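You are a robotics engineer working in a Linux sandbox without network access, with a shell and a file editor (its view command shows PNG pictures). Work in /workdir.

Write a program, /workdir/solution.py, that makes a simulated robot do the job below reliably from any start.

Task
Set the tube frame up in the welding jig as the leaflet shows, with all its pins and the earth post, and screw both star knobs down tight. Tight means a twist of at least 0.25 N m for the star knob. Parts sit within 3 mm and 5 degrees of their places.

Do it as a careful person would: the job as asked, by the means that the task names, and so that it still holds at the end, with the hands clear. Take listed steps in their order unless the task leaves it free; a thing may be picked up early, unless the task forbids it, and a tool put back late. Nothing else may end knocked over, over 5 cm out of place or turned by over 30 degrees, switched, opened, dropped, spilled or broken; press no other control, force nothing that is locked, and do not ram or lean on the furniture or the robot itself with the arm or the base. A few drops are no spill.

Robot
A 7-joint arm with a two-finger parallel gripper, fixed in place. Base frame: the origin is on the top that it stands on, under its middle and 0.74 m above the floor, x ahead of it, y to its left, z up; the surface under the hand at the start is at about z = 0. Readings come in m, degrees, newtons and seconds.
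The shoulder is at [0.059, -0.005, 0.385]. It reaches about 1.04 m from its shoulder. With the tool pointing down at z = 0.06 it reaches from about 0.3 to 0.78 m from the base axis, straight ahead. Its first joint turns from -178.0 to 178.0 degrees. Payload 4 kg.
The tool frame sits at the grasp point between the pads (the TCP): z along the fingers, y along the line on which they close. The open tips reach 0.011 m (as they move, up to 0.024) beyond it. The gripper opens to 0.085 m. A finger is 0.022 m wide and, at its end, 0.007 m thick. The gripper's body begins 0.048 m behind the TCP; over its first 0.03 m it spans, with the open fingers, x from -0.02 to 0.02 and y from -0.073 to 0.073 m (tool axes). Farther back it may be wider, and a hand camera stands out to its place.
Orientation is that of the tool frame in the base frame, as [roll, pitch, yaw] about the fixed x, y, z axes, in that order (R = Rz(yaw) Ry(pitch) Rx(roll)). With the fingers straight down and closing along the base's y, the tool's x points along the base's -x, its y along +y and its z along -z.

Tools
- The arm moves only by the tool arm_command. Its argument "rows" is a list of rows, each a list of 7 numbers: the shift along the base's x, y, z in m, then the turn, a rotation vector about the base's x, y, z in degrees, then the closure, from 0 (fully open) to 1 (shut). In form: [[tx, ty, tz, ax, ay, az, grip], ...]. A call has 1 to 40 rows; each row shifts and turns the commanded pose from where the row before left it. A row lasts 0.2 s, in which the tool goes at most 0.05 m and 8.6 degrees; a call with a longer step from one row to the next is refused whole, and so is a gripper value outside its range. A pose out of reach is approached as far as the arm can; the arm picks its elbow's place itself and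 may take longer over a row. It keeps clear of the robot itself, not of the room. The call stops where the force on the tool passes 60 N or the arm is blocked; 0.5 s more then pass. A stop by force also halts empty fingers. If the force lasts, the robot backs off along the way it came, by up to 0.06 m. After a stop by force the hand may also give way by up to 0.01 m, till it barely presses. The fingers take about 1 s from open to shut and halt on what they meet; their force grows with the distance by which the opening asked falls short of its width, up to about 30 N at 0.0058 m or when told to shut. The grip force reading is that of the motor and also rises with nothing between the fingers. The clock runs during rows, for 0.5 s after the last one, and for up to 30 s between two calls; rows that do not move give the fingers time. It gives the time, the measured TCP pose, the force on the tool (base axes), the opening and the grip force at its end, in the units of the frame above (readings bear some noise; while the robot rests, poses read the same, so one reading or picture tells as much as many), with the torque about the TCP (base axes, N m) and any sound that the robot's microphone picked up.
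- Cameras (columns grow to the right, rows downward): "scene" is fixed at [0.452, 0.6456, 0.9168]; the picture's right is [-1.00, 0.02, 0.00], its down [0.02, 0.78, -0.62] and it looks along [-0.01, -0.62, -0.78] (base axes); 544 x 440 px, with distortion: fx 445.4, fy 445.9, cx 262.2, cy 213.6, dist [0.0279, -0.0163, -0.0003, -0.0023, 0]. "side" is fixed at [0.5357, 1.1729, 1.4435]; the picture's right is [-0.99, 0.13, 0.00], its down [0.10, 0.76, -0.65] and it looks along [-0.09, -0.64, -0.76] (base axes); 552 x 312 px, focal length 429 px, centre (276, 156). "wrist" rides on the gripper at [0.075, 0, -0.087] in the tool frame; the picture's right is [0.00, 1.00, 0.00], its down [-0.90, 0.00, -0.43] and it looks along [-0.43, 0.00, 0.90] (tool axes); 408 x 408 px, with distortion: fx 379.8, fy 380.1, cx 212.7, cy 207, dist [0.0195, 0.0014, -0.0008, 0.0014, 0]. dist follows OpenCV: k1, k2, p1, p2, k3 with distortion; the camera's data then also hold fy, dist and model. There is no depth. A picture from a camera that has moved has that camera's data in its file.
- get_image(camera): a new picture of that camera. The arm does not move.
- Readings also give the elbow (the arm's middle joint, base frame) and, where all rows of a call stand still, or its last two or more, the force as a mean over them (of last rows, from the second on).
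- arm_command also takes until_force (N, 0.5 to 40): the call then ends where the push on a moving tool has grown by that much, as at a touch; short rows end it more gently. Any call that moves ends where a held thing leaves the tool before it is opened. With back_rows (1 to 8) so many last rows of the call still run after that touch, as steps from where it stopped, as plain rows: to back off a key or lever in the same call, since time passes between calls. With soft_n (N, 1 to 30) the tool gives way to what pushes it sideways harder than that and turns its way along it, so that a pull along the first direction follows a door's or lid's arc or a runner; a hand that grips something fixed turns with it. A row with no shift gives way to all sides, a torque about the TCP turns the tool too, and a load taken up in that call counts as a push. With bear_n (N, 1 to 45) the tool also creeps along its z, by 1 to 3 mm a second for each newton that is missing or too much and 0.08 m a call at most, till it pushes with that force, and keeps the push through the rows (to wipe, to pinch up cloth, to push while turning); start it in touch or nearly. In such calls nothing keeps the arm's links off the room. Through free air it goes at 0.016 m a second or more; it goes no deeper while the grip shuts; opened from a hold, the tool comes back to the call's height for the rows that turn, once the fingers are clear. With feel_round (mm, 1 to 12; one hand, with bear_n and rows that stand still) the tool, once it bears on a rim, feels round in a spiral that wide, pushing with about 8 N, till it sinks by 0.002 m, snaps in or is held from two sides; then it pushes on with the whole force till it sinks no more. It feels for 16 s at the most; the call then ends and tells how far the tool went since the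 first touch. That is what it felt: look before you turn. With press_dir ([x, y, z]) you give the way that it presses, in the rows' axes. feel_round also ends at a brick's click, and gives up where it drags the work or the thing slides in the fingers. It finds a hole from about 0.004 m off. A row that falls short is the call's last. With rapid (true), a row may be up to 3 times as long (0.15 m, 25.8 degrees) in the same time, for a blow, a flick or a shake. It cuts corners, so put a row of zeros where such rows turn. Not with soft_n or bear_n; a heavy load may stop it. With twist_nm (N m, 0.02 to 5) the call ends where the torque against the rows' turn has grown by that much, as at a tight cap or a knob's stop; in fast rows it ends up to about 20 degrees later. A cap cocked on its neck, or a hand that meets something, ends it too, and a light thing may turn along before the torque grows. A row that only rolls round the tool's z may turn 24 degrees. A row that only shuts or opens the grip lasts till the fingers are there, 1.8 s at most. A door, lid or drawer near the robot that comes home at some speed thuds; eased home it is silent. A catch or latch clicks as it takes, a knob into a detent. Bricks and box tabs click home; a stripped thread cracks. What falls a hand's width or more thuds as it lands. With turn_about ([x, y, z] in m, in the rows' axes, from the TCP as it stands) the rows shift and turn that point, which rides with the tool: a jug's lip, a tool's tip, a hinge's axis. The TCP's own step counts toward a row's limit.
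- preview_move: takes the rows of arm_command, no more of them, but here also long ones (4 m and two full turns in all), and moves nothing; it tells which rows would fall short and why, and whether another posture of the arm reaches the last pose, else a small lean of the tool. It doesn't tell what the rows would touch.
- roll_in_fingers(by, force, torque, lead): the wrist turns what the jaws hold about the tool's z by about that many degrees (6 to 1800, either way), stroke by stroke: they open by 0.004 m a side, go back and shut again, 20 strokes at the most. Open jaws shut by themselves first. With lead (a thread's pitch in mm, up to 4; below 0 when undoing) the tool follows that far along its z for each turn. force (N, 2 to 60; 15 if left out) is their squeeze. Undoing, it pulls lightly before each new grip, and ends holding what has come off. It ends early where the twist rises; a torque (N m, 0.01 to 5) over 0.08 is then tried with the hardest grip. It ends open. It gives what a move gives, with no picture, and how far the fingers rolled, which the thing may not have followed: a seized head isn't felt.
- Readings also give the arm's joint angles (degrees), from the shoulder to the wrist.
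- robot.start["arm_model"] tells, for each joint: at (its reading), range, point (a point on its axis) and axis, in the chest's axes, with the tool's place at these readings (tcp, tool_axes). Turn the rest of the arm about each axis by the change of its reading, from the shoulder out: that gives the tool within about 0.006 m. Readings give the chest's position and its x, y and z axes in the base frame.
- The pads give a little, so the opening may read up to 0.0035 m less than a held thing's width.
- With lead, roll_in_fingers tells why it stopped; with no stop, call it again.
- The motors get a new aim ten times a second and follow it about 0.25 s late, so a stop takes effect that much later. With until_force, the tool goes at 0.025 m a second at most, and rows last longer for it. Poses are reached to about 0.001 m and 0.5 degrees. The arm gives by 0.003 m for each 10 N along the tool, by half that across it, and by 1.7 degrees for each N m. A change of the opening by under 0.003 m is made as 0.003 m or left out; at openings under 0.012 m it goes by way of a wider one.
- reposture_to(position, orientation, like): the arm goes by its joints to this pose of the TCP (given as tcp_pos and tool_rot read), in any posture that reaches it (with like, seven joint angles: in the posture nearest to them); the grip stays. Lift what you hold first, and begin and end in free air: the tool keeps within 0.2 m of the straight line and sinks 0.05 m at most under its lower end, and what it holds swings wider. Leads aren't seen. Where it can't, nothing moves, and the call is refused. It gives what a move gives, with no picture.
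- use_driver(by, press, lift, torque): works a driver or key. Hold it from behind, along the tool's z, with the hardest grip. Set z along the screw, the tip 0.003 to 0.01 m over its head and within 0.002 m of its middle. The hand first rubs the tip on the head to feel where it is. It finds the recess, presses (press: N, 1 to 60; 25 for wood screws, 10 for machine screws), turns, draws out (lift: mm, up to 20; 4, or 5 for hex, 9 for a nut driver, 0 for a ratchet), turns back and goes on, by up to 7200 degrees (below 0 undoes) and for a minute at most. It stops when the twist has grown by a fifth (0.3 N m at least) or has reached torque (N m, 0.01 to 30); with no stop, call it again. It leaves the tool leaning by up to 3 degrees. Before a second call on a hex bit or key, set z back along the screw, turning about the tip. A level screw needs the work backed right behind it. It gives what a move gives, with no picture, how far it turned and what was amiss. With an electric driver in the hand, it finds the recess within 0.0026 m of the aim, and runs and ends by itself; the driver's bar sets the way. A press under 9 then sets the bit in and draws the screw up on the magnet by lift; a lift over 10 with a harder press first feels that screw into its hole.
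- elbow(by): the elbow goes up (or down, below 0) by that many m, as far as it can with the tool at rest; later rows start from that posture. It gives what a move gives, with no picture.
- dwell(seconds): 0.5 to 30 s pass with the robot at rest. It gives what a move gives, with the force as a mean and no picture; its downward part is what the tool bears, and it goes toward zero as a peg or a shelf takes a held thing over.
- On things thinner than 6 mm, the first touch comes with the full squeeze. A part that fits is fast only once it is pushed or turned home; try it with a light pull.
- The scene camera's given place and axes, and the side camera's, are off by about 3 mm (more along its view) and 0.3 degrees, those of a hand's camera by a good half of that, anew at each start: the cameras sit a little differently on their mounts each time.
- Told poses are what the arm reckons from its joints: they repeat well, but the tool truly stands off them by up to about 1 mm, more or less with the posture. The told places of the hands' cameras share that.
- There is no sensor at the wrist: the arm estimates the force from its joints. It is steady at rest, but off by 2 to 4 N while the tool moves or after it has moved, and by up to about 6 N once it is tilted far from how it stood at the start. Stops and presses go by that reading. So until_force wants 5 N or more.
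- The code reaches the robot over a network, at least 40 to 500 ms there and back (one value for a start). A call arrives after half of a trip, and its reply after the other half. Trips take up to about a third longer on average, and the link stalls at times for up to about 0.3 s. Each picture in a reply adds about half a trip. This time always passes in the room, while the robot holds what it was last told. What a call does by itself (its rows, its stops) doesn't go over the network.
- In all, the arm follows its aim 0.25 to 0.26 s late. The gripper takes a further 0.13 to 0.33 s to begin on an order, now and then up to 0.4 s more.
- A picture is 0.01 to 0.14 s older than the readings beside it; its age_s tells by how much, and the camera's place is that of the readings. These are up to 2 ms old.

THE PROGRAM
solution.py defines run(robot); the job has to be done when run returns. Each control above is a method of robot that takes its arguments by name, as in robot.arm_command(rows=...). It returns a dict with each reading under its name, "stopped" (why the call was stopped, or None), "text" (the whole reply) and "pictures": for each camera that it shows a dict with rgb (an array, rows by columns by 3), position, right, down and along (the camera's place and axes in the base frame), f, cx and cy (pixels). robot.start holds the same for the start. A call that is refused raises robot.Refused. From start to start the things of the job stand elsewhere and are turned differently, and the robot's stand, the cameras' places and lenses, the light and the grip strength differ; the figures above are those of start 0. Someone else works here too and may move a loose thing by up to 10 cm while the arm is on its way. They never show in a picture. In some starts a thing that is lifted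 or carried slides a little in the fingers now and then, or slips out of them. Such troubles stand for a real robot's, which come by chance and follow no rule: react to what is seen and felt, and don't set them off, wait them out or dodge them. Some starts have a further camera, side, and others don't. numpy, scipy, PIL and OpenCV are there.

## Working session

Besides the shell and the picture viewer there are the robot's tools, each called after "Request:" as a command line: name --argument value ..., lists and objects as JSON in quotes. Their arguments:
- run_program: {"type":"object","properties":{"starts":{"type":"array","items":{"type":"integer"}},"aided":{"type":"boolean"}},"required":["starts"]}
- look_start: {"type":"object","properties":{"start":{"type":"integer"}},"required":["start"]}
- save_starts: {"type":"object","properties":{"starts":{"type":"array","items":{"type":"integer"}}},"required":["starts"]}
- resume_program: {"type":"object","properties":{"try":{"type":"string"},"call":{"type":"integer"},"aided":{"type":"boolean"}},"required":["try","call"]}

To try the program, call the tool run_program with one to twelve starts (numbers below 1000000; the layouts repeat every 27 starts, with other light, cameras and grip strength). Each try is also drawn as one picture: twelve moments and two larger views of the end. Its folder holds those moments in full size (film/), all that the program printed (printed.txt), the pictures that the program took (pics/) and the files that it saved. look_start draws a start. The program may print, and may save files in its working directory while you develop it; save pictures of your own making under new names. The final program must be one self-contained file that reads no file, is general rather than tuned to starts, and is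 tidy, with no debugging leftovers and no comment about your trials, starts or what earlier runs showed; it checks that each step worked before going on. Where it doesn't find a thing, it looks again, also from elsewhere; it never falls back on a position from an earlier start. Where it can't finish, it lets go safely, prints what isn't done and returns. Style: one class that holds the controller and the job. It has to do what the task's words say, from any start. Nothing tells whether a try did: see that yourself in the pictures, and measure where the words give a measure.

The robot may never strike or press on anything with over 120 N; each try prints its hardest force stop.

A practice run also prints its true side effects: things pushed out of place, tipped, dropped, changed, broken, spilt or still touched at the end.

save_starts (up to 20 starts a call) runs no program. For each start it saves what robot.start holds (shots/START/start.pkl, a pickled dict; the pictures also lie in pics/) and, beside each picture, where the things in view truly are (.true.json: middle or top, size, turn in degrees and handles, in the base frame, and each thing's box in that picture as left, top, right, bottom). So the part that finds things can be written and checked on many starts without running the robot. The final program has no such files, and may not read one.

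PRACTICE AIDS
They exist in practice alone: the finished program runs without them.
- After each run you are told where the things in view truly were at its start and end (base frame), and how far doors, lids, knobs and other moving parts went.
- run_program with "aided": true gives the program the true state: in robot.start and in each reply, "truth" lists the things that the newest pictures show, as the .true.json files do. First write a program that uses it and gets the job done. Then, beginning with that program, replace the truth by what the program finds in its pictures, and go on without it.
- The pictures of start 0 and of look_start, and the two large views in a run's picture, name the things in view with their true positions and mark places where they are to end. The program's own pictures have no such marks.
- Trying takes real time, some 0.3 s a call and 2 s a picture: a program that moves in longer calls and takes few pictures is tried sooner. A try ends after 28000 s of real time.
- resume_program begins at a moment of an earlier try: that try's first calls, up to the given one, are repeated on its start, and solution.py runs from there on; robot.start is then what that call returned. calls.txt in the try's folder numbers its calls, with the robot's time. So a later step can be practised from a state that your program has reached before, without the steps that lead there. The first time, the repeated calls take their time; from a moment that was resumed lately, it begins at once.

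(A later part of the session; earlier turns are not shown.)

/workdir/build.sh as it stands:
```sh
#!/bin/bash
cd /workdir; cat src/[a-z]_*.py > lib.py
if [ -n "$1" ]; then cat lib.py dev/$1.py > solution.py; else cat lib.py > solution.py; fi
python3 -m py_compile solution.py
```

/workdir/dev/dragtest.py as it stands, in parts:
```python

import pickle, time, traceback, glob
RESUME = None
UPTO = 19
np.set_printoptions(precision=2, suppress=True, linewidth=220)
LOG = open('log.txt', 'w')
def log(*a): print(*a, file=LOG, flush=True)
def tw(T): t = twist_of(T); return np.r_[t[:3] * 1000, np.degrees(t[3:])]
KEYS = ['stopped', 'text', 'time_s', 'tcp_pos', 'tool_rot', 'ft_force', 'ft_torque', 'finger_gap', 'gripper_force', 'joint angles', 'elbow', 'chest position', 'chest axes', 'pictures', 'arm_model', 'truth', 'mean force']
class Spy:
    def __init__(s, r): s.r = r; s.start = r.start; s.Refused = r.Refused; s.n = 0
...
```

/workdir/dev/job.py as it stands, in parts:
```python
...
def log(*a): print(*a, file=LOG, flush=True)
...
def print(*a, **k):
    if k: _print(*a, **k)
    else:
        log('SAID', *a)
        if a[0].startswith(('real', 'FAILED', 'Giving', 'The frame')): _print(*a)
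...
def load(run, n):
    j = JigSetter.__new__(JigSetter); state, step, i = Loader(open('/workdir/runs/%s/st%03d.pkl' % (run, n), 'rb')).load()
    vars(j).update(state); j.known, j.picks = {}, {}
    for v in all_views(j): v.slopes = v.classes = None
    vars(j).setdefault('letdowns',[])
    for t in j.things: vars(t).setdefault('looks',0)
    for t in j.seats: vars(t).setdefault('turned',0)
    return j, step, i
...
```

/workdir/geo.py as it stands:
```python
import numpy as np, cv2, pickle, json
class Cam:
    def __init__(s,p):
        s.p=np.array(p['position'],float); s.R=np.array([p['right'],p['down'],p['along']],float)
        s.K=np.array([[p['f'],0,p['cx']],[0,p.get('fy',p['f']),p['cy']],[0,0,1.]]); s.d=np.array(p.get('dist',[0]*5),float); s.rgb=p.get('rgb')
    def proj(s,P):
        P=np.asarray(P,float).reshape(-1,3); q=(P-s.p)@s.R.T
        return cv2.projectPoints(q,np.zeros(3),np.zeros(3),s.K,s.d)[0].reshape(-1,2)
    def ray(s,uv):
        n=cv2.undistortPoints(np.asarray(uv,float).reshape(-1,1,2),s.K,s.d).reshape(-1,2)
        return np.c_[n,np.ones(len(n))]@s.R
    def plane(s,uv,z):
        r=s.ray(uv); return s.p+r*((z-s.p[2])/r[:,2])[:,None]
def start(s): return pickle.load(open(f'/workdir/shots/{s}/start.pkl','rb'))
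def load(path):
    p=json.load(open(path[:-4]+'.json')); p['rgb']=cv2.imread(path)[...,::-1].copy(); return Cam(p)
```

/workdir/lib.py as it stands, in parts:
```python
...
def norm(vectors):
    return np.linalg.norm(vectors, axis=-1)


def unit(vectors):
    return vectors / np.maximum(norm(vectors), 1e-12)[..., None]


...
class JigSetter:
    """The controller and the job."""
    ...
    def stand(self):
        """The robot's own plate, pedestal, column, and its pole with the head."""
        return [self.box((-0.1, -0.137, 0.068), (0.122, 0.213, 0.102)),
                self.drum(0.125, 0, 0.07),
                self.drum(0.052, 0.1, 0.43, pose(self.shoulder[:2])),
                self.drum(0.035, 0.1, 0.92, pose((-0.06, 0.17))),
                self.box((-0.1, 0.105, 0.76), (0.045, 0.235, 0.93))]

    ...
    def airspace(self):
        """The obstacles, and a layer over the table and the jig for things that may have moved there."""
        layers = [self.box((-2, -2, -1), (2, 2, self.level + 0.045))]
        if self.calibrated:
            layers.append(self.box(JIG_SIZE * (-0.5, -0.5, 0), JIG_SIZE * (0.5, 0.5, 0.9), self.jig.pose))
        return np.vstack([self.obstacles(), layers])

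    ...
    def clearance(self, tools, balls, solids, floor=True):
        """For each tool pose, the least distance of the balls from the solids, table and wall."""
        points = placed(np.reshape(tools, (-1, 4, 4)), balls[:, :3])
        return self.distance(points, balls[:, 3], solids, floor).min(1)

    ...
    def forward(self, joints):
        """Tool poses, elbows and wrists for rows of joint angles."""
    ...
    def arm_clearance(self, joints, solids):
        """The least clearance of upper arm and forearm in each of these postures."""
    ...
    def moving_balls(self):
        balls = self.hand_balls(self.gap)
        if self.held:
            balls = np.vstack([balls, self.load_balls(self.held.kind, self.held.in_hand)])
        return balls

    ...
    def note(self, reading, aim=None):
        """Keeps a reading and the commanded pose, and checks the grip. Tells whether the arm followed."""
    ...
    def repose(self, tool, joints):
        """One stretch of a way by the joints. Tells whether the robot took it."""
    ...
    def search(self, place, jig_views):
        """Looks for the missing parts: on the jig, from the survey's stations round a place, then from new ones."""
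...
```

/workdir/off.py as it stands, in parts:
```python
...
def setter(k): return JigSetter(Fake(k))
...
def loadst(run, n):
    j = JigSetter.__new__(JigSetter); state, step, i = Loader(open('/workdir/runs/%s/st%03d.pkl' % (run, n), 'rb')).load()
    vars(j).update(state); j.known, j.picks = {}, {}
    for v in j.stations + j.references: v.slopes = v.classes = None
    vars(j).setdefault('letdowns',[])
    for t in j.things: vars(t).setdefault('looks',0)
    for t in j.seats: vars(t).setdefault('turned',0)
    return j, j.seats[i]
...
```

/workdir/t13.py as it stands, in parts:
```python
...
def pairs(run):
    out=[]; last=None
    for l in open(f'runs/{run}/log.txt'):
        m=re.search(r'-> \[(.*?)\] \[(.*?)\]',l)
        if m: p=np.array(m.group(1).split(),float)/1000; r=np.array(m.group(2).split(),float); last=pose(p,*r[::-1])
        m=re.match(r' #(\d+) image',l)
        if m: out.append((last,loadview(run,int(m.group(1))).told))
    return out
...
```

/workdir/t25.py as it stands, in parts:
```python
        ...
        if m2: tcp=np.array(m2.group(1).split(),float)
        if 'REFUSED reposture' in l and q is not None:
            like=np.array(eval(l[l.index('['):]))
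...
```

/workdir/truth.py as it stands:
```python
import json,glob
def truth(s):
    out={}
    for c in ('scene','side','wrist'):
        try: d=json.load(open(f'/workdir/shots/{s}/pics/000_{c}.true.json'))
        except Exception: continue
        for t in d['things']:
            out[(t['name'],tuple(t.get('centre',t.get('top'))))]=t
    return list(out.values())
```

```bash
cd /workdir; awk '/^ #[0-9]/{n=substr($1,2)+0} n>=218 && n<=275' runs/032_start42/log.txt | grep -v "^      e" | grep -E "^(===|SAID|PLAN|GLIDE|   REFUSED| #[0-9]+ t[0-9]+ repos)" | cut -c1-200 | head -60; grep -B12 "no clear way" runs/032_start38/log.txt | grep -v "^      e" | cut -c1-200; cat > t51.py <<'E'
from off import *
import sys
j,seat=loadst(sys.argv[1],int(sys.argv[2]))
q=np.array(j.reading['joint angles']); print(q, j.held and j.held.kind)
solids=j.airspace(); print('arm',j.arm_clearance(q,solids),'hand',j.clearance(j.forward(q)[0],j.moving_balls(),solids))
t,e,w=j.forward(q); print(t[0][:3,3],e,w)
print('arm vs stand',j.arm_clearance(q,j.stand()), 'nothing', j.arm_clearance(q,[]))
for k,s in enumerate(solids):
    a=j.arm_clearance(q,[s])[0]
    if a<0.03: print(k,len(solids),a)
E
python3 t51.py 032_start34 331
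```

```text
=== ADVANCE seat 6 pin [-100.    0.] call 218
PLAN 6.9s ('pin', 'inverted', array([165.18, 342.36,  39.03]), 'spot', 'cost 19.2', 'tilt', 59, -31, 'open 42', 'hand', array([16.96,  0.  ,  8.81]), 1)
SAID pin: no clear way to the place
=== RECOVER seat 6 pin [-100.    0.] call 219
 #222 t520 repostu {} -> [311.3  90.5 350.4] [-180.   -25.5  -19.8] F [ 2.  -0.3 -0.8] gap 85.1 Tz -0.27 q [ 46 -11   0 133  30  51 -84]  
 #224 t524 repostu {} -> [400.3  29.6 259.9] [-179.8   -0.2  -40.4] F [0.7 0.  0.6] gap 85.1 Tz -0.05 q [  5  16   0 118   0  45 -45]  
 #227 t529 repostu {} -> [389.5 259.3 349.4] [-179.8   -2.7   39.5] F [ 1.3 -0.5 -0.8] gap 85.1 Tz -0.21 q [ 24  18 -18  98   6  63  -4]  
 #229 t534 repostu {} -> [340.   79.1 337.6] [-179.3    2.1  -79.3] F [ 1.8 -0.2 -0.6] gap 85.1 Tz -0.20 q [ 17   2   4 118  -3  59 -91]  
 #231 t548 repostu {} -> [195.  330.7 350.2] [-179.6  -25.5  159.8] F [ 2.3 -2.3 -0.2] gap 85.1 Tz -0.34 q [ 20  20 -36 103 -14  68 110]  
 #233 t556 repostu {} -> [204.2 408.4 259.9] [-179.7   -0.3   59.9] F [ 0.7 -1.1  0.8] gap 85.1 Tz -0.21 q [ 54  28 -24 102  14  53 -23]  
=== ADVANCE seat 6 pin [-100.    0.] call 234
PLAN 2.0s ('pin', 'inverted', array([165.1 , 342.29,  39.03]), 'spot', 'cost 18.4', 'tilt', 59, -31, 'open 42', 'hand', array([16.96,  0.  ,  8.81]), 1)
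SAID pin: no clear way to the place
=== RECOVER seat 6 pin [-100.    0.] call 235
 #238 t581 repostu {} -> [227.6 387.6 350.2] [-179.8  -25.3  140.1] F [ 0.4 -1.1 -0.5] gap 85.1 Tz -0.37 q [ 34  20 -18 101 -22  62  99]  
 #240 t586 repostu {} -> [189.7 484.9 259.6] [-179.7   -0.1   99.8] F [ 1.3 -0.6 -0.4] gap 85.1 Tz 0.03 q [ 63  36 -19  87  12  59  15]  
 #243 t595 repostu {} -> [390.  258.6 349.7] [-179.7   -2.9   39.8] F [ 1.   1.3 -0.5] gap 85.1 Tz -0.16 q [ 24  17 -17  98   5  63  -3]  
 #245 t600 repostu {} -> [340.5  79.1 337.8] [-179.2    2.1  -79.1] F [ 2.3 -0.5 -0.4] gap 85.1 Tz -0.23 q [ 14   2   1 118  -2  59 -91]  
=== ADVANCE seat 6 pin [-100.    0.] call 246
PLAN 2.1s ('pin', 'upright', array([166.17, 343.84,   0.03]), 'seat', 'cost 1.2', 'tilt', 0, 0, 'open 42', 'hand', array([ 0.  , -0.  , 44.41]), 1)
 #248 t613 repostu {} -> [166.  343.6 129.4] [-180.    -0.1  165.1] F [ 2.  -0.3  0.2] gap 42.3 Tz -0.12 q [ 58  37 -21 122  30  25  63]  
=== ADVANCE seat 6 pin [-100.    0.] call 249
PLAN 2.1s ('pin', 'lying', array([ 46.15, 393.  ,  12.03]), 'spot', 'cost 6.8', 'tilt', -31, 59, 'open 42', 'hand', array([-22.96,  -0.  ,  33.15]), 1)
 #251 t618 repostu {} -> [ 57.4 412.5 225.5] [179.8   0.  153.6] F [ 2.2  0.  -1.6] gap 42.3 Tz -0.17 q [ 61  34 -42 107  30  50  35]  
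 #252 t621 repostu {} -> [ 45.9 473.5 101.2] [179.8  31.1  90. ] F [ 2.8 -1.2  0.9] gap 42.3 Tz -0.30 q [ 86  67 -13  61  10  84  -8]  
 #258 t633 repostu {} -> [ 56.9 290.1 204.4] [-179.8    0.   113.6] F [ 2.   0.9 -0.2] gap 23.9 Tz -0.14 q [ 51  28 -52 130  36  38 -15]  
 #259 t636 repostu {} -> [ 66.5 377.8 120.2] [-174.9  -28.3  127. ] F [-0.3 -0.8 -1. ] gap 23.9 Tz -0.17 q [ 47  45 -28 134  61  -9   1]  
 #260 t639 repostu {} -> [ 51.9 368.5 121.1] [-179.7  -58.9  137.7] F [ 0.4 -1.2 -1.9] gap 23.9 Tz -0.45 q [ 38  64  -9 136  81 -51  24]  
=== ADVANCE seat 6 pin [-100.    0.] call 265
PLAN 1.4s ('pin', 'upright', array([ 39.39, 379.35,   0.03]), 'seat', 'cost 1.7', 'tilt', 0, 0, 'open 42', 'hand', array([ 0.  , -0.  , 44.41]), 1)
 #267 t651 repostu {} -> [ 49.7 367.8 190.7] [-179.9  -58.1  137.9] F [ 0.7 -1.  -1.4] gap 42.1 Tz -0.41 q [ 38  49 -11 140  86 -50  11]  
 #268 t654 repostu {} -> [ 72.6 402.6 106.9] [177.  -26.4 141.6] F [-0.7 -0.7 -0.2] gap 42.1 Tz -0.31 q [ 53  46 -23 130  65  -9   8]  
 #269 t657 repostu {} -> [ 39.7 379.1 129.7] [-179.9    0.1  138.3] F [ 2.2  0.5 -1.3] gap 42.1 Tz -0.06 q [ 68  43 -36 118  45  34   2]  
 #275 t668 repostu {} -> [268.  362.8 221.3] [-180.     0.2   56.3] F [ 1.2 -1.1 -1.2] gap 23.9 Tz -0.15 q [ 51  29 -12 107   8  45 -12]  
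 #61 t213 repostu {} -> [347.3 166.  149.8] [-179.8   18.8  154. ] F [1.  0.1 0.8] gap 41.6 Tz -0.20 q [ 54  30  10 136  57  15  53]  
 #62 image
RELOC 0.5s True pin lying [401.07 139.66  53.29] yaw -26.1 like 0.56
 #63 t215 arm_com {'d': [6.1, -3.7, -23.7, 0.0, 0.0, 0.8, 0.51]} -> [353.2 161.9 125.6] [-179.7   18.6  154.9] F [ 1.4 -0.1  1.2] gap 41.6 Tz 0.10   
 #64 t219 arm_com {'until_force': 8, 'd': [17.3, -8.1, -56.9, 0.0, 0.0, 0.0, 0.51]} -> [371.  154.2  68.7] [-179.8   18.7  154.9] F [1.  0.5 0.4] gap 41.6 Tz 0.05   
 #65 t220 arm_com {'d': [0.0, 0.0, 0.0, 0.0, 0.0, 0.0, 1.0]} -> [370.8 154.2  68.7] [-179.8   18.6  154.9] F [0.9 0.5 0.5] gap 23.4 Tz 0.05   
 #66 t222 arm_com {'d': [0.0, 0.0, 85.0, 0.0, 0.0, 0.0, 1.0]} -> [370.1 154.6 153.9] [-179.7   18.7  154.9] F [ 1.7  0.4 -1.4] gap 23.4 Tz -0.26   
SAID pin: no clear way to the place
[135.2  82.5  70.4 117.1 -37.    5.2 -56.9] pin
arm [-0.053] hand [0.05]
[0.32   0.4664 0.1913] [[-0.2301  0.3012  0.4338]] [[0.0455 0.3961 0.3159]]
arm vs stand [-0.053] nothing [0.001]
0 64 0.0009976472524091395
1 64 0.0009976472524091395
2 64 0.0009976472524091395
3 64 -0.052988114404159285
4 64 0.0009976472524091395
5 64 0.0009976472524091395
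6 64 0.0009976472524091395
7 64 0.0009976472524091395
8 64 0.0009976472524091395
9 64 0.0009976472524091395
10 64 0.0009976472524091395
11 64 0.0009976472524091395
12 64 0.0009976472524091395
13 64 0.0009976472524091395
14 64 0.0009976472524091395
15 64 0.0009976472524091395
16 64 0.0009976472524091395
17 64 0.0009976472524091395
18 64 0.0009976472524091395
19 64 0.0009976472524091395
20 64 0.0009976472524091395
21 64 0.0009976472524091395
22 64 0.0009976472524091395
23 64 0.0009976472524091395
24 64 0.0009976472524091395
25 64 0.0009976472524091395
26 64 0.0009976472524091395
27 64 0.0009976472524091395
28 64 0.0009976472524091395
29 64 0.0009976472524091395
30 64 0.0009976472524091395
31 64 0.0009976472524091395
32 64 0.0009976472524091395
33 64 0.0009976472524091395
34 64 0.0009976472524091395
35 64 0.0009976472524091395
36 64 0.0009976472524091395
37 64 0.0009976472524091395
38 64 0.0009976472524091395
39 64 0.0009976472524091395
40 64 0.0009976472524091395
41 64 0.0009976472524091395
42 64 0.0009976472524091395
43 64 0.0009976472524091395
44 64 0.0009976472524091395
45 64 0.0009976472524091395
46 64 0.0009976472524091395
47 64 0.0009976472524091395
48 64 0.0009976472524091395
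49 64 0.0009976472524091395
50 64 0.0009976472524091395
51 64 0.0009976472524091395
52 64 0.0009976472524091395
53 64 0.0009976472524091395
54 64 0.0009976472524091395
55 64 0.0009976472524091395
56 64 0.0009976472524091395
57 64 0.0009976472524091395
58 64 0.0009976472524091395
59 64 0.0009976472524091395
60 64 0.0009976472524091395
61 64 0.0009976472524091395
62 64 0.0009976472524091395
63 64 0.0009976472524091395
```

```bash
cd /workdir; cat > t52.py <<'E'
import re,glob,numpy as np
from off import *
j=setter(0); j.things=[]; j.table=None
n=0
for f in sorted(glob.glob('runs/0[23][0-9]_*/log.txt')):
    if f<'runs/024': continue
    q=None; L=open(f).read().splitlines()
    for i,l in enumerate(L):
        m=re.search(r' q \[([^\]]*)\]',l)
        if m: q=np.array(m.group(1).split(),float); n+=1
        if 'REFUSED rep' in l:
            t=np.array(eval(l[l.index('['):]))
            g=next((x for x in L[i+1:i+16] if x.startswith('GLIDE') or 'REFUSED' in x),'')
            print(f[5:-8].replace('start',''),re.sub(r'\s+',' ',str(q.astype(int))),re.sub(r'\s+',' ',str(t.round().astype(int))),'st %.0f'%(1000*j.arm_clearance(np.linspace(q,t,20),j.stand()).min()),re.sub(r'[\s.]+',' ',g.split(']')[0])[:48])
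print(n)
E
python3 t52.py
```

```text
025_20 [ -7 31 12 123 -68 7 -113] [ -1 52 6 131 -50 -44 -66] st 49 GLIDE True [ 10 54 22 132 -39 -35 -81 
025_22 [ 52 39 -28 123 -47 5 -64] [ 68 44 -45 132 -96 -30 -82] st 50 GLIDE True [ 79 40 -29 131 -98 -19 -80 
025_22 [ 53 39 -27 122 -48 6 -63] [ 68 44 -45 132 -95 -30 -82] st 50 GLIDE True [ 79 39 -28 131 -98 -18 -80 
025_22 [ 52 40 -22 116 -54 9 -55] [ 70 44 -35 120 -104 -24 -71] st 50 GLIDE True [ 74 43 -29 120 -108 -20 -68 
025_8 [ 14 44 -27 136 -40 -27 -135] [ 44 28 12 128 -90 5 -93] st 50 GLIDE True [ 39 28 5 128 -67 2 -115 
027_29 [-21 14 -45 107 0 57 -34] [-80 0 -94 118 2 62 -94] st 29 GLIDE True [-23 1 -37 117 2 62 -94 
027_29 [ 54 45 4 104 52 5 28] [ 50 52 4 102 86 -37 3] st 50 GLIDE True [ 32 55 -24 101 97 -17 4 
027_31 [ 44 37 -18 121 -56 10 -51] [ 59 40 -29 129 -110 -19 -68] st 50 GLIDE True [ 98 38 24 129 -66 16 -115 
027_32 [-15 28 -10 131 72 6 95] [-39 38 20 134 119 -30 76] st 50 GLIDE True [-89 50 -50 132 57 25 136 
027_36 [ 91 75 -18 80 -117 -86 15] [ 63 47 -34 138 -34 -38 -139] st 39 GLIDE True [ 56 53 -45 137 -42 -45 -126 
027_36 [ 0 43 28 139 37 -30 140] [-53 56 7 128 82 -72 3] st 50 GLIDE True [-89 68 -43 126 88 -26 8 
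027_44 [ 18 28 -13 119 53 16 -11] [ -4 34 0 142 101 -31 -8] st 50 GLIDE True [-20 37 -22 141 106 -19 -15 
027_44 [ -34 44 -19 126 -43 -18 -133] [ 19 55 14 128 -55 -58 -10] st 50 GLIDE True [ 47 71 55 129 -28 -29 -53 
027_44 [ 26 19 35 137 -23 28 -56] [ 3 59 0 112 40 63 97] st 50 GLIDE True [ -3 60 -8 112 45 68 92 
032_32 [-19 27 14 133 68 -8 114] [-42 47 9 128 72 -40 65] st 50 GLIDE True [-53 47 -5 128 68 -31 70 
032_34 [-22 31 -13 140 99 -53 -13] [-33 36 -1 129 67 1 6] st 50 GLIDE True [-23 36 11 129 94 -6 -21 
032_34 [-17 38 20 128 96 -11 -25] [-46 51 8 118 40 49 17] st 50 GLIDE True [ -7 79 73 120 139 -50 -78 
032_34 [ 46 45 -18 121 -52 -15 -123] [ 92 55 0 116 -82 -64 10] st 30 GLIDE True [135 82 70 117 -37 5 -57 
032_35 [ 25 29 -12 128 -82 -5 -96] [ 26 52 2 135 -27 -55 -45] st 50 GLIDE True [ 30 52 8 135 -24 -53 -50 
032_38 [ 57 51 -25 106 82 6 17] [ 47 53 -15 104 102 -37 -4] st 50 GLIDE True [ 19 82 -74 102 64 24 58 
032_38 [ 57 51 -25 106 82 6 17] [ 29 77 -40 98 93 -25 21] st 50 GLIDE True [ 15 102 -76 97 79 15 57 
032_39 [-63 40 18 78 -15 68 -25] [-43 62 0 95 49 70 108] st 49 GLIDE True [-49 63 -10 94 56 76 103 
032_43 [ 41 39 9 128 55 -7 124] [ 18 58 2 99 91 -46 50] st 48 GLIDE True [-19 82 -65 97 58 19 114 
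032_43 [ 42 41 -9 123 -84 -6 -94] [ 26 35 -32 117 -129 -23 -47] st 50 GLIDE True [ 76 34 39 118 -56 26 -127 
032_43 [ 42 41 -9 123 -84 -6 -94] [ 54 32 7 121 -96 4 -85] st 50 GLIDE True [ 60 32 16 121 -97 9 -85 
032_43 [ 42 41 -9 123 -84 -6 -94] [ 30 30 -24 131 -56 -13 -121] st 50 
8726
```

```bash
cd /workdir; python3 t52.py | head -26 | sed -E 's/^[0-9_]+ \[([^]]*)\] \[([^]]*)\].*/("\1","\2"),/' > /tmp/pairs.txt; cat > dev/refuse.py <<E


PAIRS=[$(cat /tmp/pairs.txt | tr -d '\n')]
def run(robot):
    j=JigSetter(robot); j.things=[]
    np.set_printoptions(precision=0,suppress=True,linewidth=200)
    def go(q):
        try: return j.repose(j.forward(q)[0][0],q)
        except Setback as e: return 'STOP'
    now=lambda: np.array(j.reading['joint angles'])
    home=now()
    f=open('log.txt','w')
    for a,b in PAIRS:
        a,b=np.array(a.split(),float),np.array(b.split(),float)
        ok=[go(q) for q in np.linspace(now(),a,3)[1:]]
        if np.abs(now()-a).max()>10: ok+=[go(home),go(a)]
        print('from',a,ok,np.abs(now()-a).max().round(),'to',b,file=f,flush=True)
        out=[]
        for _ in range(6):
            for share in (1,0.5,0.25,0.12):
                q=now()+(b-now())*share; r=go(q); out.append((share,r) if r is not True else (share,int(np.abs(now()-q).max())))
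                if r: break
            if not r or share==1: break
        print('    ',out,file=f,flush=True)
E
./build.sh refuse
```

```text
(no output)
```

Request:
run_program --starts '[34]'

```text
start 34: the program ran to its end; ended at 296 s after 78 calls; force stops 1, the hardest at 84 N; side effects: none; picture: runs/033_start34/film.png
truly, at the start (base frame, m): short mitred tube middle [0.379, -0.233, 0.013], turned 117.0 degrees; long mitred tube middle [0.349, -0.026, 0.013], turned -7.0 degrees; cross tube middle [0.634, -0.184, 0.013], turned -168.0 degrees; clamp bar middle [0.466, 0.344, 0.006], turned 89.0 degrees; short mitred tube middle [0.195, -0.236, 0.013], turned -89.0 degrees; long mitred tube middle [0.353, -0.106, 0.013], turned 1.0 degrees; cross tube middle [0.57, -0.323, 0.013], turned -19.0 degrees; clamp bar middle [0.057, 0.414, 0.006], turned 72.0 degrees; stop pin middle [0.22, 0.406, 0.02], turned 52.0 degrees; stop pin middle [0.542, 0.689, 0.02], turned 2.0 degrees; stop pin middle [0.363, 0.673, 0.02], turned -168.0 degrees; stop pin middle [0.46, 0.558, 0.026], turned -83.0 degrees; stop pin middle [0.535, 0.563, 0.02], turned 37.0 degrees; stop pin middle [0.365, 0.515, 0.02], turned -37.0 degrees; stop pin middle [0.387, 0.394, 0.02], turned -170.0 degrees; stop pin middle [0.525, 0.491, 0.02], turned 26.0 degrees
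truly, at the end (base frame, m): short mitred tube middle [0.379, -0.233, 0.013], turned 117.0 degrees; long mitred tube middle [0.349, -0.026, 0.013], turned -7.0 degrees; cross tube middle [0.613, -0.4, 0.013], turned 141.0 degrees; clamp bar middle [0.466, 0.344, 0.006], turned 89.0 degrees; short mitred tube middle [0.195, -0.236, 0.013], turned -89.0 degrees; long mitred tube middle [0.353, -0.106, 0.013], turned 1.0 degrees; cross tube middle [0.546, -0.385, 0.013], turned -51.0 degrees; clamp bar middle [0.057, 0.414, 0.006], turned 72.0 degrees; stop pin middle [0.22, 0.406, 0.02], turned 52.0 degrees; stop pin middle [0.542, 0.689, 0.02], turned 2.0 degrees; stop pin middle [0.363, 0.673, 0.02], turned -168.0 degrees; stop pin middle [0.46, 0.558, 0.026], turned -83.0 degrees; stop pin middle [0.535, 0.563, 0.02], turned 37.0 degrees; stop pin middle [0.387, 0.503, 0.012], turned -116.0 degrees; stop pin middle [0.387, 0.394, 0.02], turned -170.0 degrees; stop pin middle [0.525, 0.491, 0.02], turned 26.0 degrees
```

```bash
cd /workdir; sed -E 's/\. +/ /g; s/ +/ /g; s/True/T/g; s/False/F/g' runs/033_start34/log.txt | paste - - | cut -c1-190
```

```text
from [ -7 31 12 123 -68 7 -113.] [T, T] 3.0 to [ -1 52 6 131 -50 -44 -66.]	 [(1, 0)]
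from [ 52 39 -28 123 -47 5 -64.] [T, T] 4.0 to [ 68 44 -45 132 -96 -30 -82.]	 [(1, 2)]
from [ 53 39 -27 122 -48 6 -63.] [T, T] 0.0 to [ 68 44 -45 132 -95 -30 -82.]	 [(1, 2)]
from [ 52 40 -22 116 -54 9 -55.] [T, T] 0.0 to [ 70 44 -35 120 -104 -24 -71.]	 [(1, 1)]
from [ 14 44 -27 136 -40 -27 -135.] [T, T] 1.0 to [ 44 28 12 128 -90 5 -93.]	 [(1, 1)]
from [-21 14 -45 107 0 57 -34.] [T, T] 2.0 to [-80 0 -94 118 2 62 -94.]	 [(1, 8)]
from [ 54 45 4 104 52 5 28.] [T, T] 2.0 to [ 50 52 4 102 86 -37 3.]	 [(1, 2)]
from [ 44 37 -18 121 -56 10 -51.] [T, T] 1.0 to [ 59 40 -29 129 -110 -19 -68.]	 [(1, 0)]
from [-15 28 -10 131 72 6 95.] [T, T] 2.0 to [-39 38 20 134 119 -30 76.]	 [(1, 0)]
from [ 91 75 -18 80 -117 -86 15.] [T, T] 1.0 to [ 63 47 -34 138 -34 -38 -139.]	 [(1, 2)]
from [ 0 43 28 139 37 -30 140.] [T, T] 1.0 to [-53 56 7 128 82 -72 3.]	 [(1, 1)]
from [ 18 28 -13 119 53 16 -11.] [T, T] 2.0 to [ -4 34 0 142 101 -31 -8.]	 [(1, 1)]
from [ -34 44 -19 126 -43 -18 -133.] [T, T] 0.0 to [ 19 55 14 128 -55 -58 -10.]	 [(1, 1)]
from [ 26 19 35 137 -23 28 -56.] [T, T] 1.0 to [ 3 59 0 112 40 63 97.]	 [(1, 1)]
from [-19 27 14 133 68 -8 114.] [T, T] 2.0 to [-42 47 9 128 72 -40 65.]	 [(1, 1)]
from [-22 31 -13 140 99 -53 -13.] [T, T] 0.0 to [-33 36 -1 129 67 1 6.]	 [(1, 2)]
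from [-17 38 20 128 96 -11 -25.] [T, T] 0.0 to [-46 51 8 118 40 49 17.]	 [(1, 0)]
from [ 46 45 -18 121 -52 -15 -123.] [T, T] 2.0 to [ 92 55 0 116 -82 -64 10.]	 [(1, 0)]
from [ 25 29 -12 128 -82 -5 -96.] [T, T] 3.0 to [ 26 52 2 135 -27 -55 -45.]	 [(1, 0)]
from [ 57 51 -25 106 82 6 17.] [T, T] 1.0 to [ 47 53 -15 104 102 -37 -4.]	 [(1, 1)]
from [ 57 51 -25 106 82 6 17.] [T, T] 0.0 to [ 29 77 -40 98 93 -25 21.]	 [(1, 1)]
from [-63 40 18 78 -15 68 -25.] ['STOP', T] 1.0 to [-43 62 0 95 49 70 108.]	 [(1, 0)]
from [ 41 39 9 128 55 -7 124.] [T, T] 4.0 to [ 18 58 2 99 91 -46 50.]	 [(1, 1)]
from [ 42 41 -9 123 -84 -6 -94.] [T, T] 2.0 to [ 26 35 -32 117 -129 -23 -47.]	 [(1, 1)]
from [ 42 41 -9 123 -84 -6 -94.] [T, T] 0.0 to [ 54 32 7 121 -96 4 -85.]	 [(1, 2)]
from [ 42 41 -9 123 -84 -6 -94.] [T, T] 1.0 to [ 30 30 -24 131 -56 -13 -121.]	 [(1, 2)]
```

```bash
cd /workdir; ls runs/032_start34 | grep -v -E "^(view|st)[0-9]" ; sed -n '324,330p' runs/032_start34/calls.txt | cut -c1-330; for f in $(grep -l "REFUSED rep" runs/02[57]*/log.txt runs/032*/log.txt); do grep -B3 "REFUSED rep" $f | grep -E "^ #|REFUSED" | sed -E 's/ +/ /g' | awk '/REFUSED/{print substr(p,1,150)} {p=$0}' | sed "s#^#${f:5:11}#"; done | head -30
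```

```text
calls.txt
film
film.png
log.txt
pics
printed.txt
solution.py
324 782.0 s arm_command
325 783.9 s arm_command
326 785.9 s arm_command
327 788.3 s arm_command
328 790.3 s arm_command
329 792.5 s arm_command
330 794.8 s arm_command
025_start20 #718 t1689 repostu {} -> [ 523.2 -129.5 184. ] [179.8 24.1 164.4] F [ 0.3 -0.7 -2.2] gap 23.5 Tz 0.08 q [ -7 31 12 123 -68 7 -113] 
025_start22 #390 t1035 repostu {} -> [ 98.1 463.8 163.3] [-169.9 25.9 -37.2] F [-0.4 0.3 -0.3] gap 24.9 Tz -0.09 q [ 52 39 -28 123 -47 5 -64] 
025_start22 #431 t1137 repostu {} -> [ 98.8 463.2 162.1] [-169.9 25.4 -36.8] F [-1.5 -2.2 -0.8] gap 24.9 Tz -0.27 q [ 53 39 -27 122 -48 6 -63] 
025_start22 #472 t1241 repostu {} -> [144.6 508.3 170.8] [-165.9 26.9 -36.8] F [-2.3 -1.1 -0.5] gap 24.9 Tz -0.16 q [ 52 40 -22 116 -54 9 -55] 
025_start8/ #197 t482 arm_com {'d': [0.0, 0.0, 85.0, 0.0, 0.0, 0.0, 1.0]} -> [429.3 254.5 117.1] [ 179.8 23.9 -146.9] F [ 0.8 -0.1 -2.2] gap 24.1 Tz -0.02 
027_start29 #881 t2465 repostu {} -> [398.1 158. 350.5] [-168.8 0.9 -10.7] F [-2. 3.6 -1.4] gap 85.3 Tz -0.09 q [-21 14 -45 107 0 57 -34] 
027_start29 #901 t2530 repostu {} -> [463.6 453. 143.7] [151. 1.1 130.6] F [-2.4 -1. -2.6] gap 23.7 Tz -0.17 q [ 54 45 4 104 52 5 28] 
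027_start31 #527 t1347 repostu {} -> [227.1 440. 164.6] [-167.1 23. -45.2] F [-1.6 -0.9 -1.4] gap 24.8 Tz 0.09 q [ 44 37 -18 121 -56 10 -51] 
027_start32 #622 t1850 repostu {} -> [466.8 -53.2 174.7] [175.6 19.1 158.1] F [ 0.9 0.1 -0.1] gap 31.6 Tz -0.14 q [-15 28 -10 131 72 6 95] 
027_start36 #899 t2184 arm_com {'d': [0.0, 0.0, 85.0, 0.0, 0.0, 0.0, 1.0]} -> [267.8 413.9 108.5] [-179.8 -59. -21.5] F [-2.3 1.1 -0.5] gap 38.0 Tz -0.19 
027_start36 #1070 t2611 arm_com {'d': [0.0, 0.0, 85.0, 0.0, 0.0, 0.0, 1.0]} -> [ 471.8 -151.1 113.9] [-179.9 24. 160.1] F [-2.7 1. -0.5] gap 23.6 Tz -0.24 
027_start44 #192 t466 repostu {} -> [503. 203. 216.3] [159.7 -14. 70. ] F [ 0.2 1.9 -1.5] gap 24.0 Tz -0.07 q [ 18 28 -13 119 53 16 -11] 
027_start44 #508 t1322 arm_com {'d': [0.0, 0.0, 85.0, 0.0, 0.0, 0.0, 1.0]} -> [ 535.2 -174.1 113.6] [-179.9 24. 160. ] F [ 2.5 1.1 -0.2] gap 23.5 Tz -0.16 
027_start44 #728 t1897 repostu {} -> [325.9 -9.3 194.8] [-179.7 -0.1 -84.6] F [-0.5 1. -2.7] gap 24.8 Tz 0.07 q [ 26 19 35 137 -23 28 -56] 
032_start32 #1064 t2720 repostu {} -> [ 434.3 -201.8 182.9] [-179.9 23.7 153.9] F [ 2.2 -0.2 0.9] gap 24.1 Tz -0.27 q [-19 27 14 133 68 -8 114] 
032_start34 #75 t246 repostu {} -> [364.6 206.5 278.6] [-180. -58.7 80.1] F [0. 0. 2.2] gap 23.7 Tz 0.03 q [-22 31 -13 140 99 -53 -13] 
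032_start34 #81 t257 repostu {} -> [ 416.6 -219. 121.9] [165.5 -3.8 42.1] F [-0.4 0.3 0.4] gap 23.7 Tz 0.02 q [-17 38 20 128 96 -11 -25] 
032_start34 #326 t786 arm_com {'d': [0.0, 0.0, 85.0, 0.0, 0.0, 0.0, 1.0]} -> [331.7 456.6 113.9] [ 180. 24. -120.2] F [ 0.9 0.2 -0.4] gap 23.7 Tz 0.08 
032_start35 #232 t620 repostu {} -> [430.3 252.7 184.8] [ 179.9 24. -144.7] F [ 0.3 0.2 -2.4] gap 23.9 Tz -0.19 q [ 25 29 -12 128 -82 -5 -96] 
032_start38 #287 t799 repostu {} -> [165. 568.4 109.4] [154.5 -9.7 169. ] F [-0.6 -0.8 -1.8] gap 23.4 Tz -0.31 q [ 57 51 -25 106 82 6 17] 
032_start38 #292 t807 arm_com {'d': [-4.4, -12.6, 13.5, 0.5, 6.5, 1.4, 1.0]} -> [149.9 569.5 165.5] [148.1 -41.8 174. ] F [-2.4 -1.3 -1.3] gap 23.4 Tz -0.42 
032_start39 #458 t1140 repostu {} -> [ 224.9 -500.9 256.1] [ 179.7 4.8 -108.4] F [ 1.1 -1.1 0.6] gap 25.2 Tz 0.10 q [-63 40 18 78 -15 68 -25] 
032_start43 #263 t688 arm_com {'d': [0.0, 0.0, 85.0, 0.0, 0.0, 0.0, 1.0]} -> [434.2 251.8 113.7] [ 179.8 17. -145.7] F [ 1. 0.1 -1.1] gap 23.6 Tz 0.07 
032_start43 #344 t874 arm_com {'d': [0.0, 0.0, 85.0, 0.0, 0.0, 0.0, 1.0]} -> [371.6 357.5 113.8] [ 179.9 17. -130.5] F [ 0.3 -0.4 -1.3] gap 23.6 Tz 0.02 
032_start43 #349 t882 arm_com {'d': [-21.1, -10.5, 17.0, -1.8, 3.3, 1.6, 1.0]} -> [368. 354.2 188. ] [-179.9 16.9 -130.5] F [ 1.5 -0.4 -0.8] gap 23.6 Tz 0.14 
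032_start43 #354 t888 arm_com {'d': [3.4, -4.0, 0.9, -0.1, -0.8, -0.8, 1.0]} -> [398.4 386.4 191.2] [ 179.5 28.4 -131.1] F [ 0.6 -0.2 -0.5] gap 23.6 Tz 0.16 
```

```bash
cd /workdir; cat > t53.py <<'E'
import re,glob,numpy as np
from off import *
j=setter(0); j.things=[]; j.table=None
rows=[]
for f in sorted(glob.glob('runs/0[23][0-9]_*/log.txt')):
    if f<'runs/024' or '033' in f: continue
    q=None
    for l in open(f):
        m=re.search(r' q \[([^\]]*)\]',l)
        if 'REFUSED rep' in l:
            if q is not None: rows.append((q,np.array(eval(l[l.index('['):])),gap,1))
        elif m and 'repostu' in l:
            n=np.array(m.group(1).split(),float); gap=float(re.search(r'gap (\S+)',l).group(1))
            if q is not None: rows.append((q,n,gap,0))
            q=n
        elif 'arm_com' in l and ' #' in l:
            d=eval(re.search(r"'d': (\[[^\]]*\])",l).group(1)); gap=float(re.search(r'gap (\S+)',l).group(1))
            if any(d[:6]): q=None
F=[]
for a,b,gap,r in rows:
    T=j.forward(np.linspace(a,b,13))[0]; p=T[:,:3,3]
    u=unit(p[-1]-p[0]); off=norm(np.cross(p-p[0],u)).max(); sink=min(p[0,2],p[-1,2])-p[:,2].min()
    tilt=np.degrees(np.arccos(-T[:,2,2].clip(-1,1)))
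    up=T[:,2,:3]; dev=np.degrees(np.arccos((up@up[0]).clip(-1,1)))
    F.append((r,gap,off*1000,sink*1000,tilt.max()-max(tilt[0],tilt[-1]),dev.max(),dev[-1],np.abs(a-b).max(),abs(a[5]),a[5]*b[5]<0,abs(b[5]),abs(a[4])))
F=np.array(F); np.set_printoptions(precision=0)
print(F[F[:,0]==1]); H=F[(F[:,0]==0)&(F[:,1]<39)&(F[:,1]>20)]; print(len(H)); print(np.percentile(H,[50,90,99,100],axis=0))
for name,S in (('held',F[(F[:,1]<39)]),('open',F[F[:,1]>39])):
  for lo,hi in ((0,5),(5,10),(10,20),(20,200)):
    for c in (0,1):
        s=S[(S[:,8]>=lo)&(S[:,8]<hi)&(S[:,9]==c)]; print(name,lo,hi,c,len(s),int(s[:,0].sum()),end=' | ')
  print()
E
python3 t53.py
```

```text
[[  1.  24.  13.   0.   0.  61.  61.  51.   7.   1.  44.  68.]
 [  1.  25.  36.   0.   0.  19.  19.  49.   5.   1.  30.  47.]
 [  1.  25.  36.   0.   0.  19.  19.  47.   6.   1.  30.  48.]
 [  1.  25.  37.   0.   0.  18.  18.  50.   9.   1.  24.  54.]
 [  1.  85.  16.   0.   0.  11.  11.  60.  57.   0.  62.   0.]
 [  1.  24.  35.   1.   0.  31.  31.  42.   5.   1.  37.  52.]
 [  1.  25.  27.   0.   0.  19.  19.  54.  10.   1.  19.  56.]
 [  1.  32.  47.   0.   0.  22.  22.  47.   6.   1.  30.  72.]
 [  1.  24.  47.   5.   0.  25.  25.  48.  16.   1.  31.  53.]
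 [  1.  25.  39.   0.   0.  55.  55. 153.  28.   0.  63.  23.]
 [  1.  24.   2.   0.   0.  47.  47.  49.   8.   0.  40.  68.]
 [  1.  24.  83.   0.   0.  56.  56.  54.  53.   1.   1.  99.]
 [  1.  24. 104.  10.   0.  50.  50.  60.  11.   1.  49.  96.]
 [  1.  24.  35.   0.   0.  70.  70.  55.   5.   0.  55.  82.]
 [  1.  23.  20.   0.   0.  32.  32.  43.   6.   1.  37.  82.]
 [  1.  25.  23.   0.   0.  56.  56. 133.  68.   0.  70.  15.]]
819
[[  0.  25.  19.   0.   0.   2.   2.  41.  42.   0.  29.   8.]
 [  0.  36.  44.   0.   0.  32.  32.  61.  64.   0.  66.  36.]
 [  0.  38.  81.   8.   3.  63.  63. 140.  84.   1.  95.  94.]
 [  0.  39. 100.  11.   6.  81.  81. 199.  91.   1. 109. 129.]]
held 0 5 0 1 0 | held 0 5 1 4 0 | held 5 10 0 10 2 | held 5 10 1 10 7 | held 10 20 0 31 0 | held 10 20 1 7 3 | held 20 200 0 749 2 | held 20 200 1 33 1 | 
open 0 5 0 10 0 | open 0 5 1 11 0 | open 5 10 0 7 0 | open 5 10 1 17 0 | open 10 20 0 44 0 | open 10 20 1 27 0 | open 20 200 0 5230 1 | open 20 200 1 62 0 | 
```

```bash
cd /workdir; python3 - <<'E'
s=open('dev/refuse.py').read()
s=s.replace("j=JigSetter(robot); j.things=[]","""import pickle
    j=JigSetter.__new__(JigSetter); j.robot=robot; j.held=None; j.note(robot.start); j.closure=1
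    st=pickle.load(open('/workdir/shots/7/start.pkl','rb')) if False else None
    import types
    class L(pickle.Unpickler):
        def persistent_load(s,p): return None
    import glob
    state=L(open(sorted(glob.glob('/workdir/runs/032_start34/st*.pkl'))[0],'rb')).load()[0]
    for k in 'home limits pivots axes home_tool shoulder links'.split(): setattr(j,k,state[k])""")
s=s.replace('PAIRS=[','PAIRS=[("-22 31 -13 140 99 -53 -13","-33 36 -1 129 67 1 6"),').replace('("-63 40 18 78 -15 68 -25","-43 62 0 95 49 70 108"),','').replace("np.abs(now()-a).max().round(),","np.abs(now()-a).max().round(),round(j.gap*1000),")
open('dev/refuse.py','w').write(s)
E
./build.sh refuse
```

```text
(no output)
```

Request:
resume_program --try "032_start34" --call 75

```text
start 34: the program ran to its end; ended at 618 s after 143 calls; force stops 2, the hardest at 83 N; side effects: jig pin6 is still touched; picture: runs/034_start34/film.png
truly, at the start (base frame, m): short mitred tube middle [0.379, -0.233, 0.013], turned 117.0 degrees; long mitred tube middle [0.349, -0.026, 0.013], turned -7.0 degrees; cross tube middle [0.634, -0.184, 0.013], turned -168.0 degrees; clamp bar middle [0.466, 0.344, 0.006], turned 89.0 degrees; short mitred tube middle [0.195, -0.236, 0.013], turned -89.0 degrees; long mitred tube middle [0.353, -0.106, 0.013], turned 1.0 degrees; cross tube middle [0.57, -0.323, 0.013], turned -19.0 degrees; clamp bar middle [0.057, 0.414, 0.006], turned 72.0 degrees; stop pin middle [0.22, 0.406, 0.02], turned 52.0 degrees; stop pin middle [0.542, 0.689, 0.02], turned 2.0 degrees; stop pin middle [0.363, 0.673, 0.02], turned -168.0 degrees; stop pin middle [0.46, 0.558, 0.026], turned -83.0 degrees; stop pin middle [0.535, 0.563, 0.02], turned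 37.0 degrees; stop pin middle [0.365, 0.515, 0.02], turned -37.0 degrees; stop pin middle [0.387, 0.394, 0.02], turned -170.0 degrees; stop pin middle [0.525, 0.491, 0.02], turned 26.0 degrees
truly, at the end (base frame, m): short mitred tube middle [0.379, -0.233, 0.013], turned 117.0 degrees; long mitred tube middle [0.359, -0.001, 0.013], turned -3.0 degrees; cross tube middle [0.634, -0.184, 0.013], turned -168.0 degrees; clamp bar middle [0.466, 0.344, 0.006], turned 89.0 degrees; short mitred tube middle [0.195, -0.236, 0.013], turned -89.0 degrees; long mitred tube middle [0.392, -0.028, 0.013], turned -3.0 degrees; cross tube middle [0.57, -0.323, 0.013], turned -19.0 degrees; clamp bar middle [0.057, 0.414, 0.006], turned 72.0 degrees; stop pin middle [0.22, 0.406, 0.02], turned 52.0 degrees; stop pin middle [0.542, 0.689, 0.02], turned 2.0 degrees; stop pin middle [0.363, 0.673, 0.02], turned -168.0 degrees; stop pin middle [0.46, 0.558, 0.026], turned -83.0 degrees; stop pin middle [0.535, 0.563, 0.02], turned 37.0 degrees; stop pin middle [0.365, 0.515, 0.02], turned -37.0 degrees; stop pin middle [0.358, 0.344, 0.172], turned -23.0 degrees; stop pin middle [0.525, 0.491, 0.02], turned 26.0 degrees
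```

```bash
cd /workdir; sed -E 's/\. +/ /g; s/ +/ /g; s/True/T/g; s/False/F/g' runs/034*/log.txt | paste - - | cut -c1-220
```

```text
from [-22 31 -13 140 99 -53 -13.] [T, T] 0.0 24 to [-33 36 -1 129 67 1 6.]	 [(1, 16)]
from [ -7 31 12 123 -68 7 -113.] [T, T] 3.0 24 to [ -1 52 6 131 -50 -44 -66.]	 [(1, F), (0.5, 0), (1, 1)]
from [ 52 39 -28 123 -47 5 -64.] [T, T] 3.0 24 to [ 68 44 -45 132 -96 -30 -82.]	 [(1, F), (0.5, 1), (1, 1)]
from [ 53 39 -27 122 -48 6 -63.] [T, T] 4.0 24 to [ 68 44 -45 132 -95 -30 -82.]	 [(1, F), (0.5, 3), (1, 2)]
from [ 52 40 -22 116 -54 9 -55.] [T, T] 1.0 24 to [ 70 44 -35 120 -104 -24 -71.]	 [(1, F), (0.5, 0), (1, 1)]
from [ 14 44 -27 136 -40 -27 -135.] [T, T] 1.0 24 to [ 44 28 12 128 -90 5 -93.]	 [(1, F), (0.5, 1), (1, 2)]
from [-21 14 -45 107 0 57 -34.] [T, T] 4.0 24 to [-80 0 -94 118 2 62 -94.]	 [(1, 9)]
from [ 54 45 4 104 52 5 28.] [F, F, F, F] 128.0 24 to [ 50 52 4 102 86 -37 3.]	 [(1, F), (0.5, F), (0.25, F), (0.12, 5), (1, F), (0.5, 0), (1, F), (0.5, 1), (1, 1)]
from [ 44 37 -18 121 -56 10 -51.] [F, F, T, T] 2.0 24 to [ 59 40 -29 129 -110 -19 -68.]	 [(1, F), (0.5, 2), (1, 0)]
from [-15 28 -10 131 72 6 95.] [F, F, F, F] 182.0 24 to [-39 38 20 134 119 -30 76.]	 [(1, F), (0.5, F), (0.25, 1), (1, F), (0.5, 1), (1, 1)]
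from [ 91 75 -18 80 -117 -86 15.] [T, T] 1.0 24 to [ 63 47 -34 138 -34 -38 -139.]	 [(1, F), (0.5, 0), (1, 1)]
from [ 0 43 28 139 37 -30 140.] [T, T] 1.0 24 to [-53 56 7 128 82 -72 3.]	 [(1, F), (0.5, 1), (1, 2)]
from [ 18 28 -13 119 53 16 -11.] [T, T] 1.0 24 to [ -4 34 0 142 101 -31 -8.]	 [(1, F), (0.5, 1), (1, 1)]
from [ -34 44 -19 126 -43 -18 -133.] [T, T] 1.0 24 to [ 19 55 14 128 -55 -58 -10.]	 [(1, F), (0.5, 1), (1, 1)]
from [ 26 19 35 137 -23 28 -56.] [T, T] 2.0 24 to [ 3 59 0 112 40 63 97.]	 [(1, F), (0.5, 0), (1, 1)]
from [-19 27 14 133 68 -8 114.] [T, T] 1.0 24 to [-42 47 9 128 72 -40 65.]	 [(1, F), (0.5, 0), (1, 0)]
from [-22 31 -13 140 99 -53 -13.] [T, T] 1.0 24 to [-33 36 -1 129 67 1 6.]	 [(1, 16)]
from [-17 38 20 128 96 -11 -25.] [T, T] 3.0 24 to [-46 51 8 118 40 49 17.]	 [(1, F), (0.5, F), (0.25, 0), (1, 0)]
from [ 46 45 -18 121 -52 -15 -123.] ['STOP', 'STOP', T, T] 2.0 24 to [ 92 55 0 116 -82 -64 10.]	 [(1, F), (0.5, F), (0.25, 0), (1, F), (0.5, 1), (1, 0)]
from [ 25 29 -12 128 -82 -5 -96.] [T, F, T, F] 181.0 24 to [ 26 52 2 135 -27 -55 -45.]	 [(1, 0)]
from [ 57 51 -25 106 82 6 17.] [T, T] 0.0 24 to [ 47 53 -15 104 102 -37 -4.]	 [(1, F), (0.5, 0), (1, 0)]
from [ 57 51 -25 106 82 6 17.] [T, T] 5.0 24 to [ 29 77 -40 98 93 -25 21.]	 [(1, F), (0.5, 0), (1, 0)]
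from [ 41 39 9 128 55 -7 124.] [T, F, T, F] 137.0 24 to [ 18 58 2 99 91 -46 50.]	 [(1, 1)]
from [ 42 41 -9 123 -84 -6 -94.] [F, F, T, T] 2.0 24 to [ 26 35 -32 117 -129 -23 -47.]	 [(1, F), (0.5, 0), (1, 0)]
from [ 42 41 -9 123 -84 -6 -94.] [T, T] 2.0 24 to [ 54 32 7 121 -96 4 -85.]	 [(1, 3)]
from [ 42 41 -9 123 -84 -6 -94.] [T, T] 4.0 24 to [ 30 30 -24 131 -56 -13 -121.]	 [(1, 0)]
```

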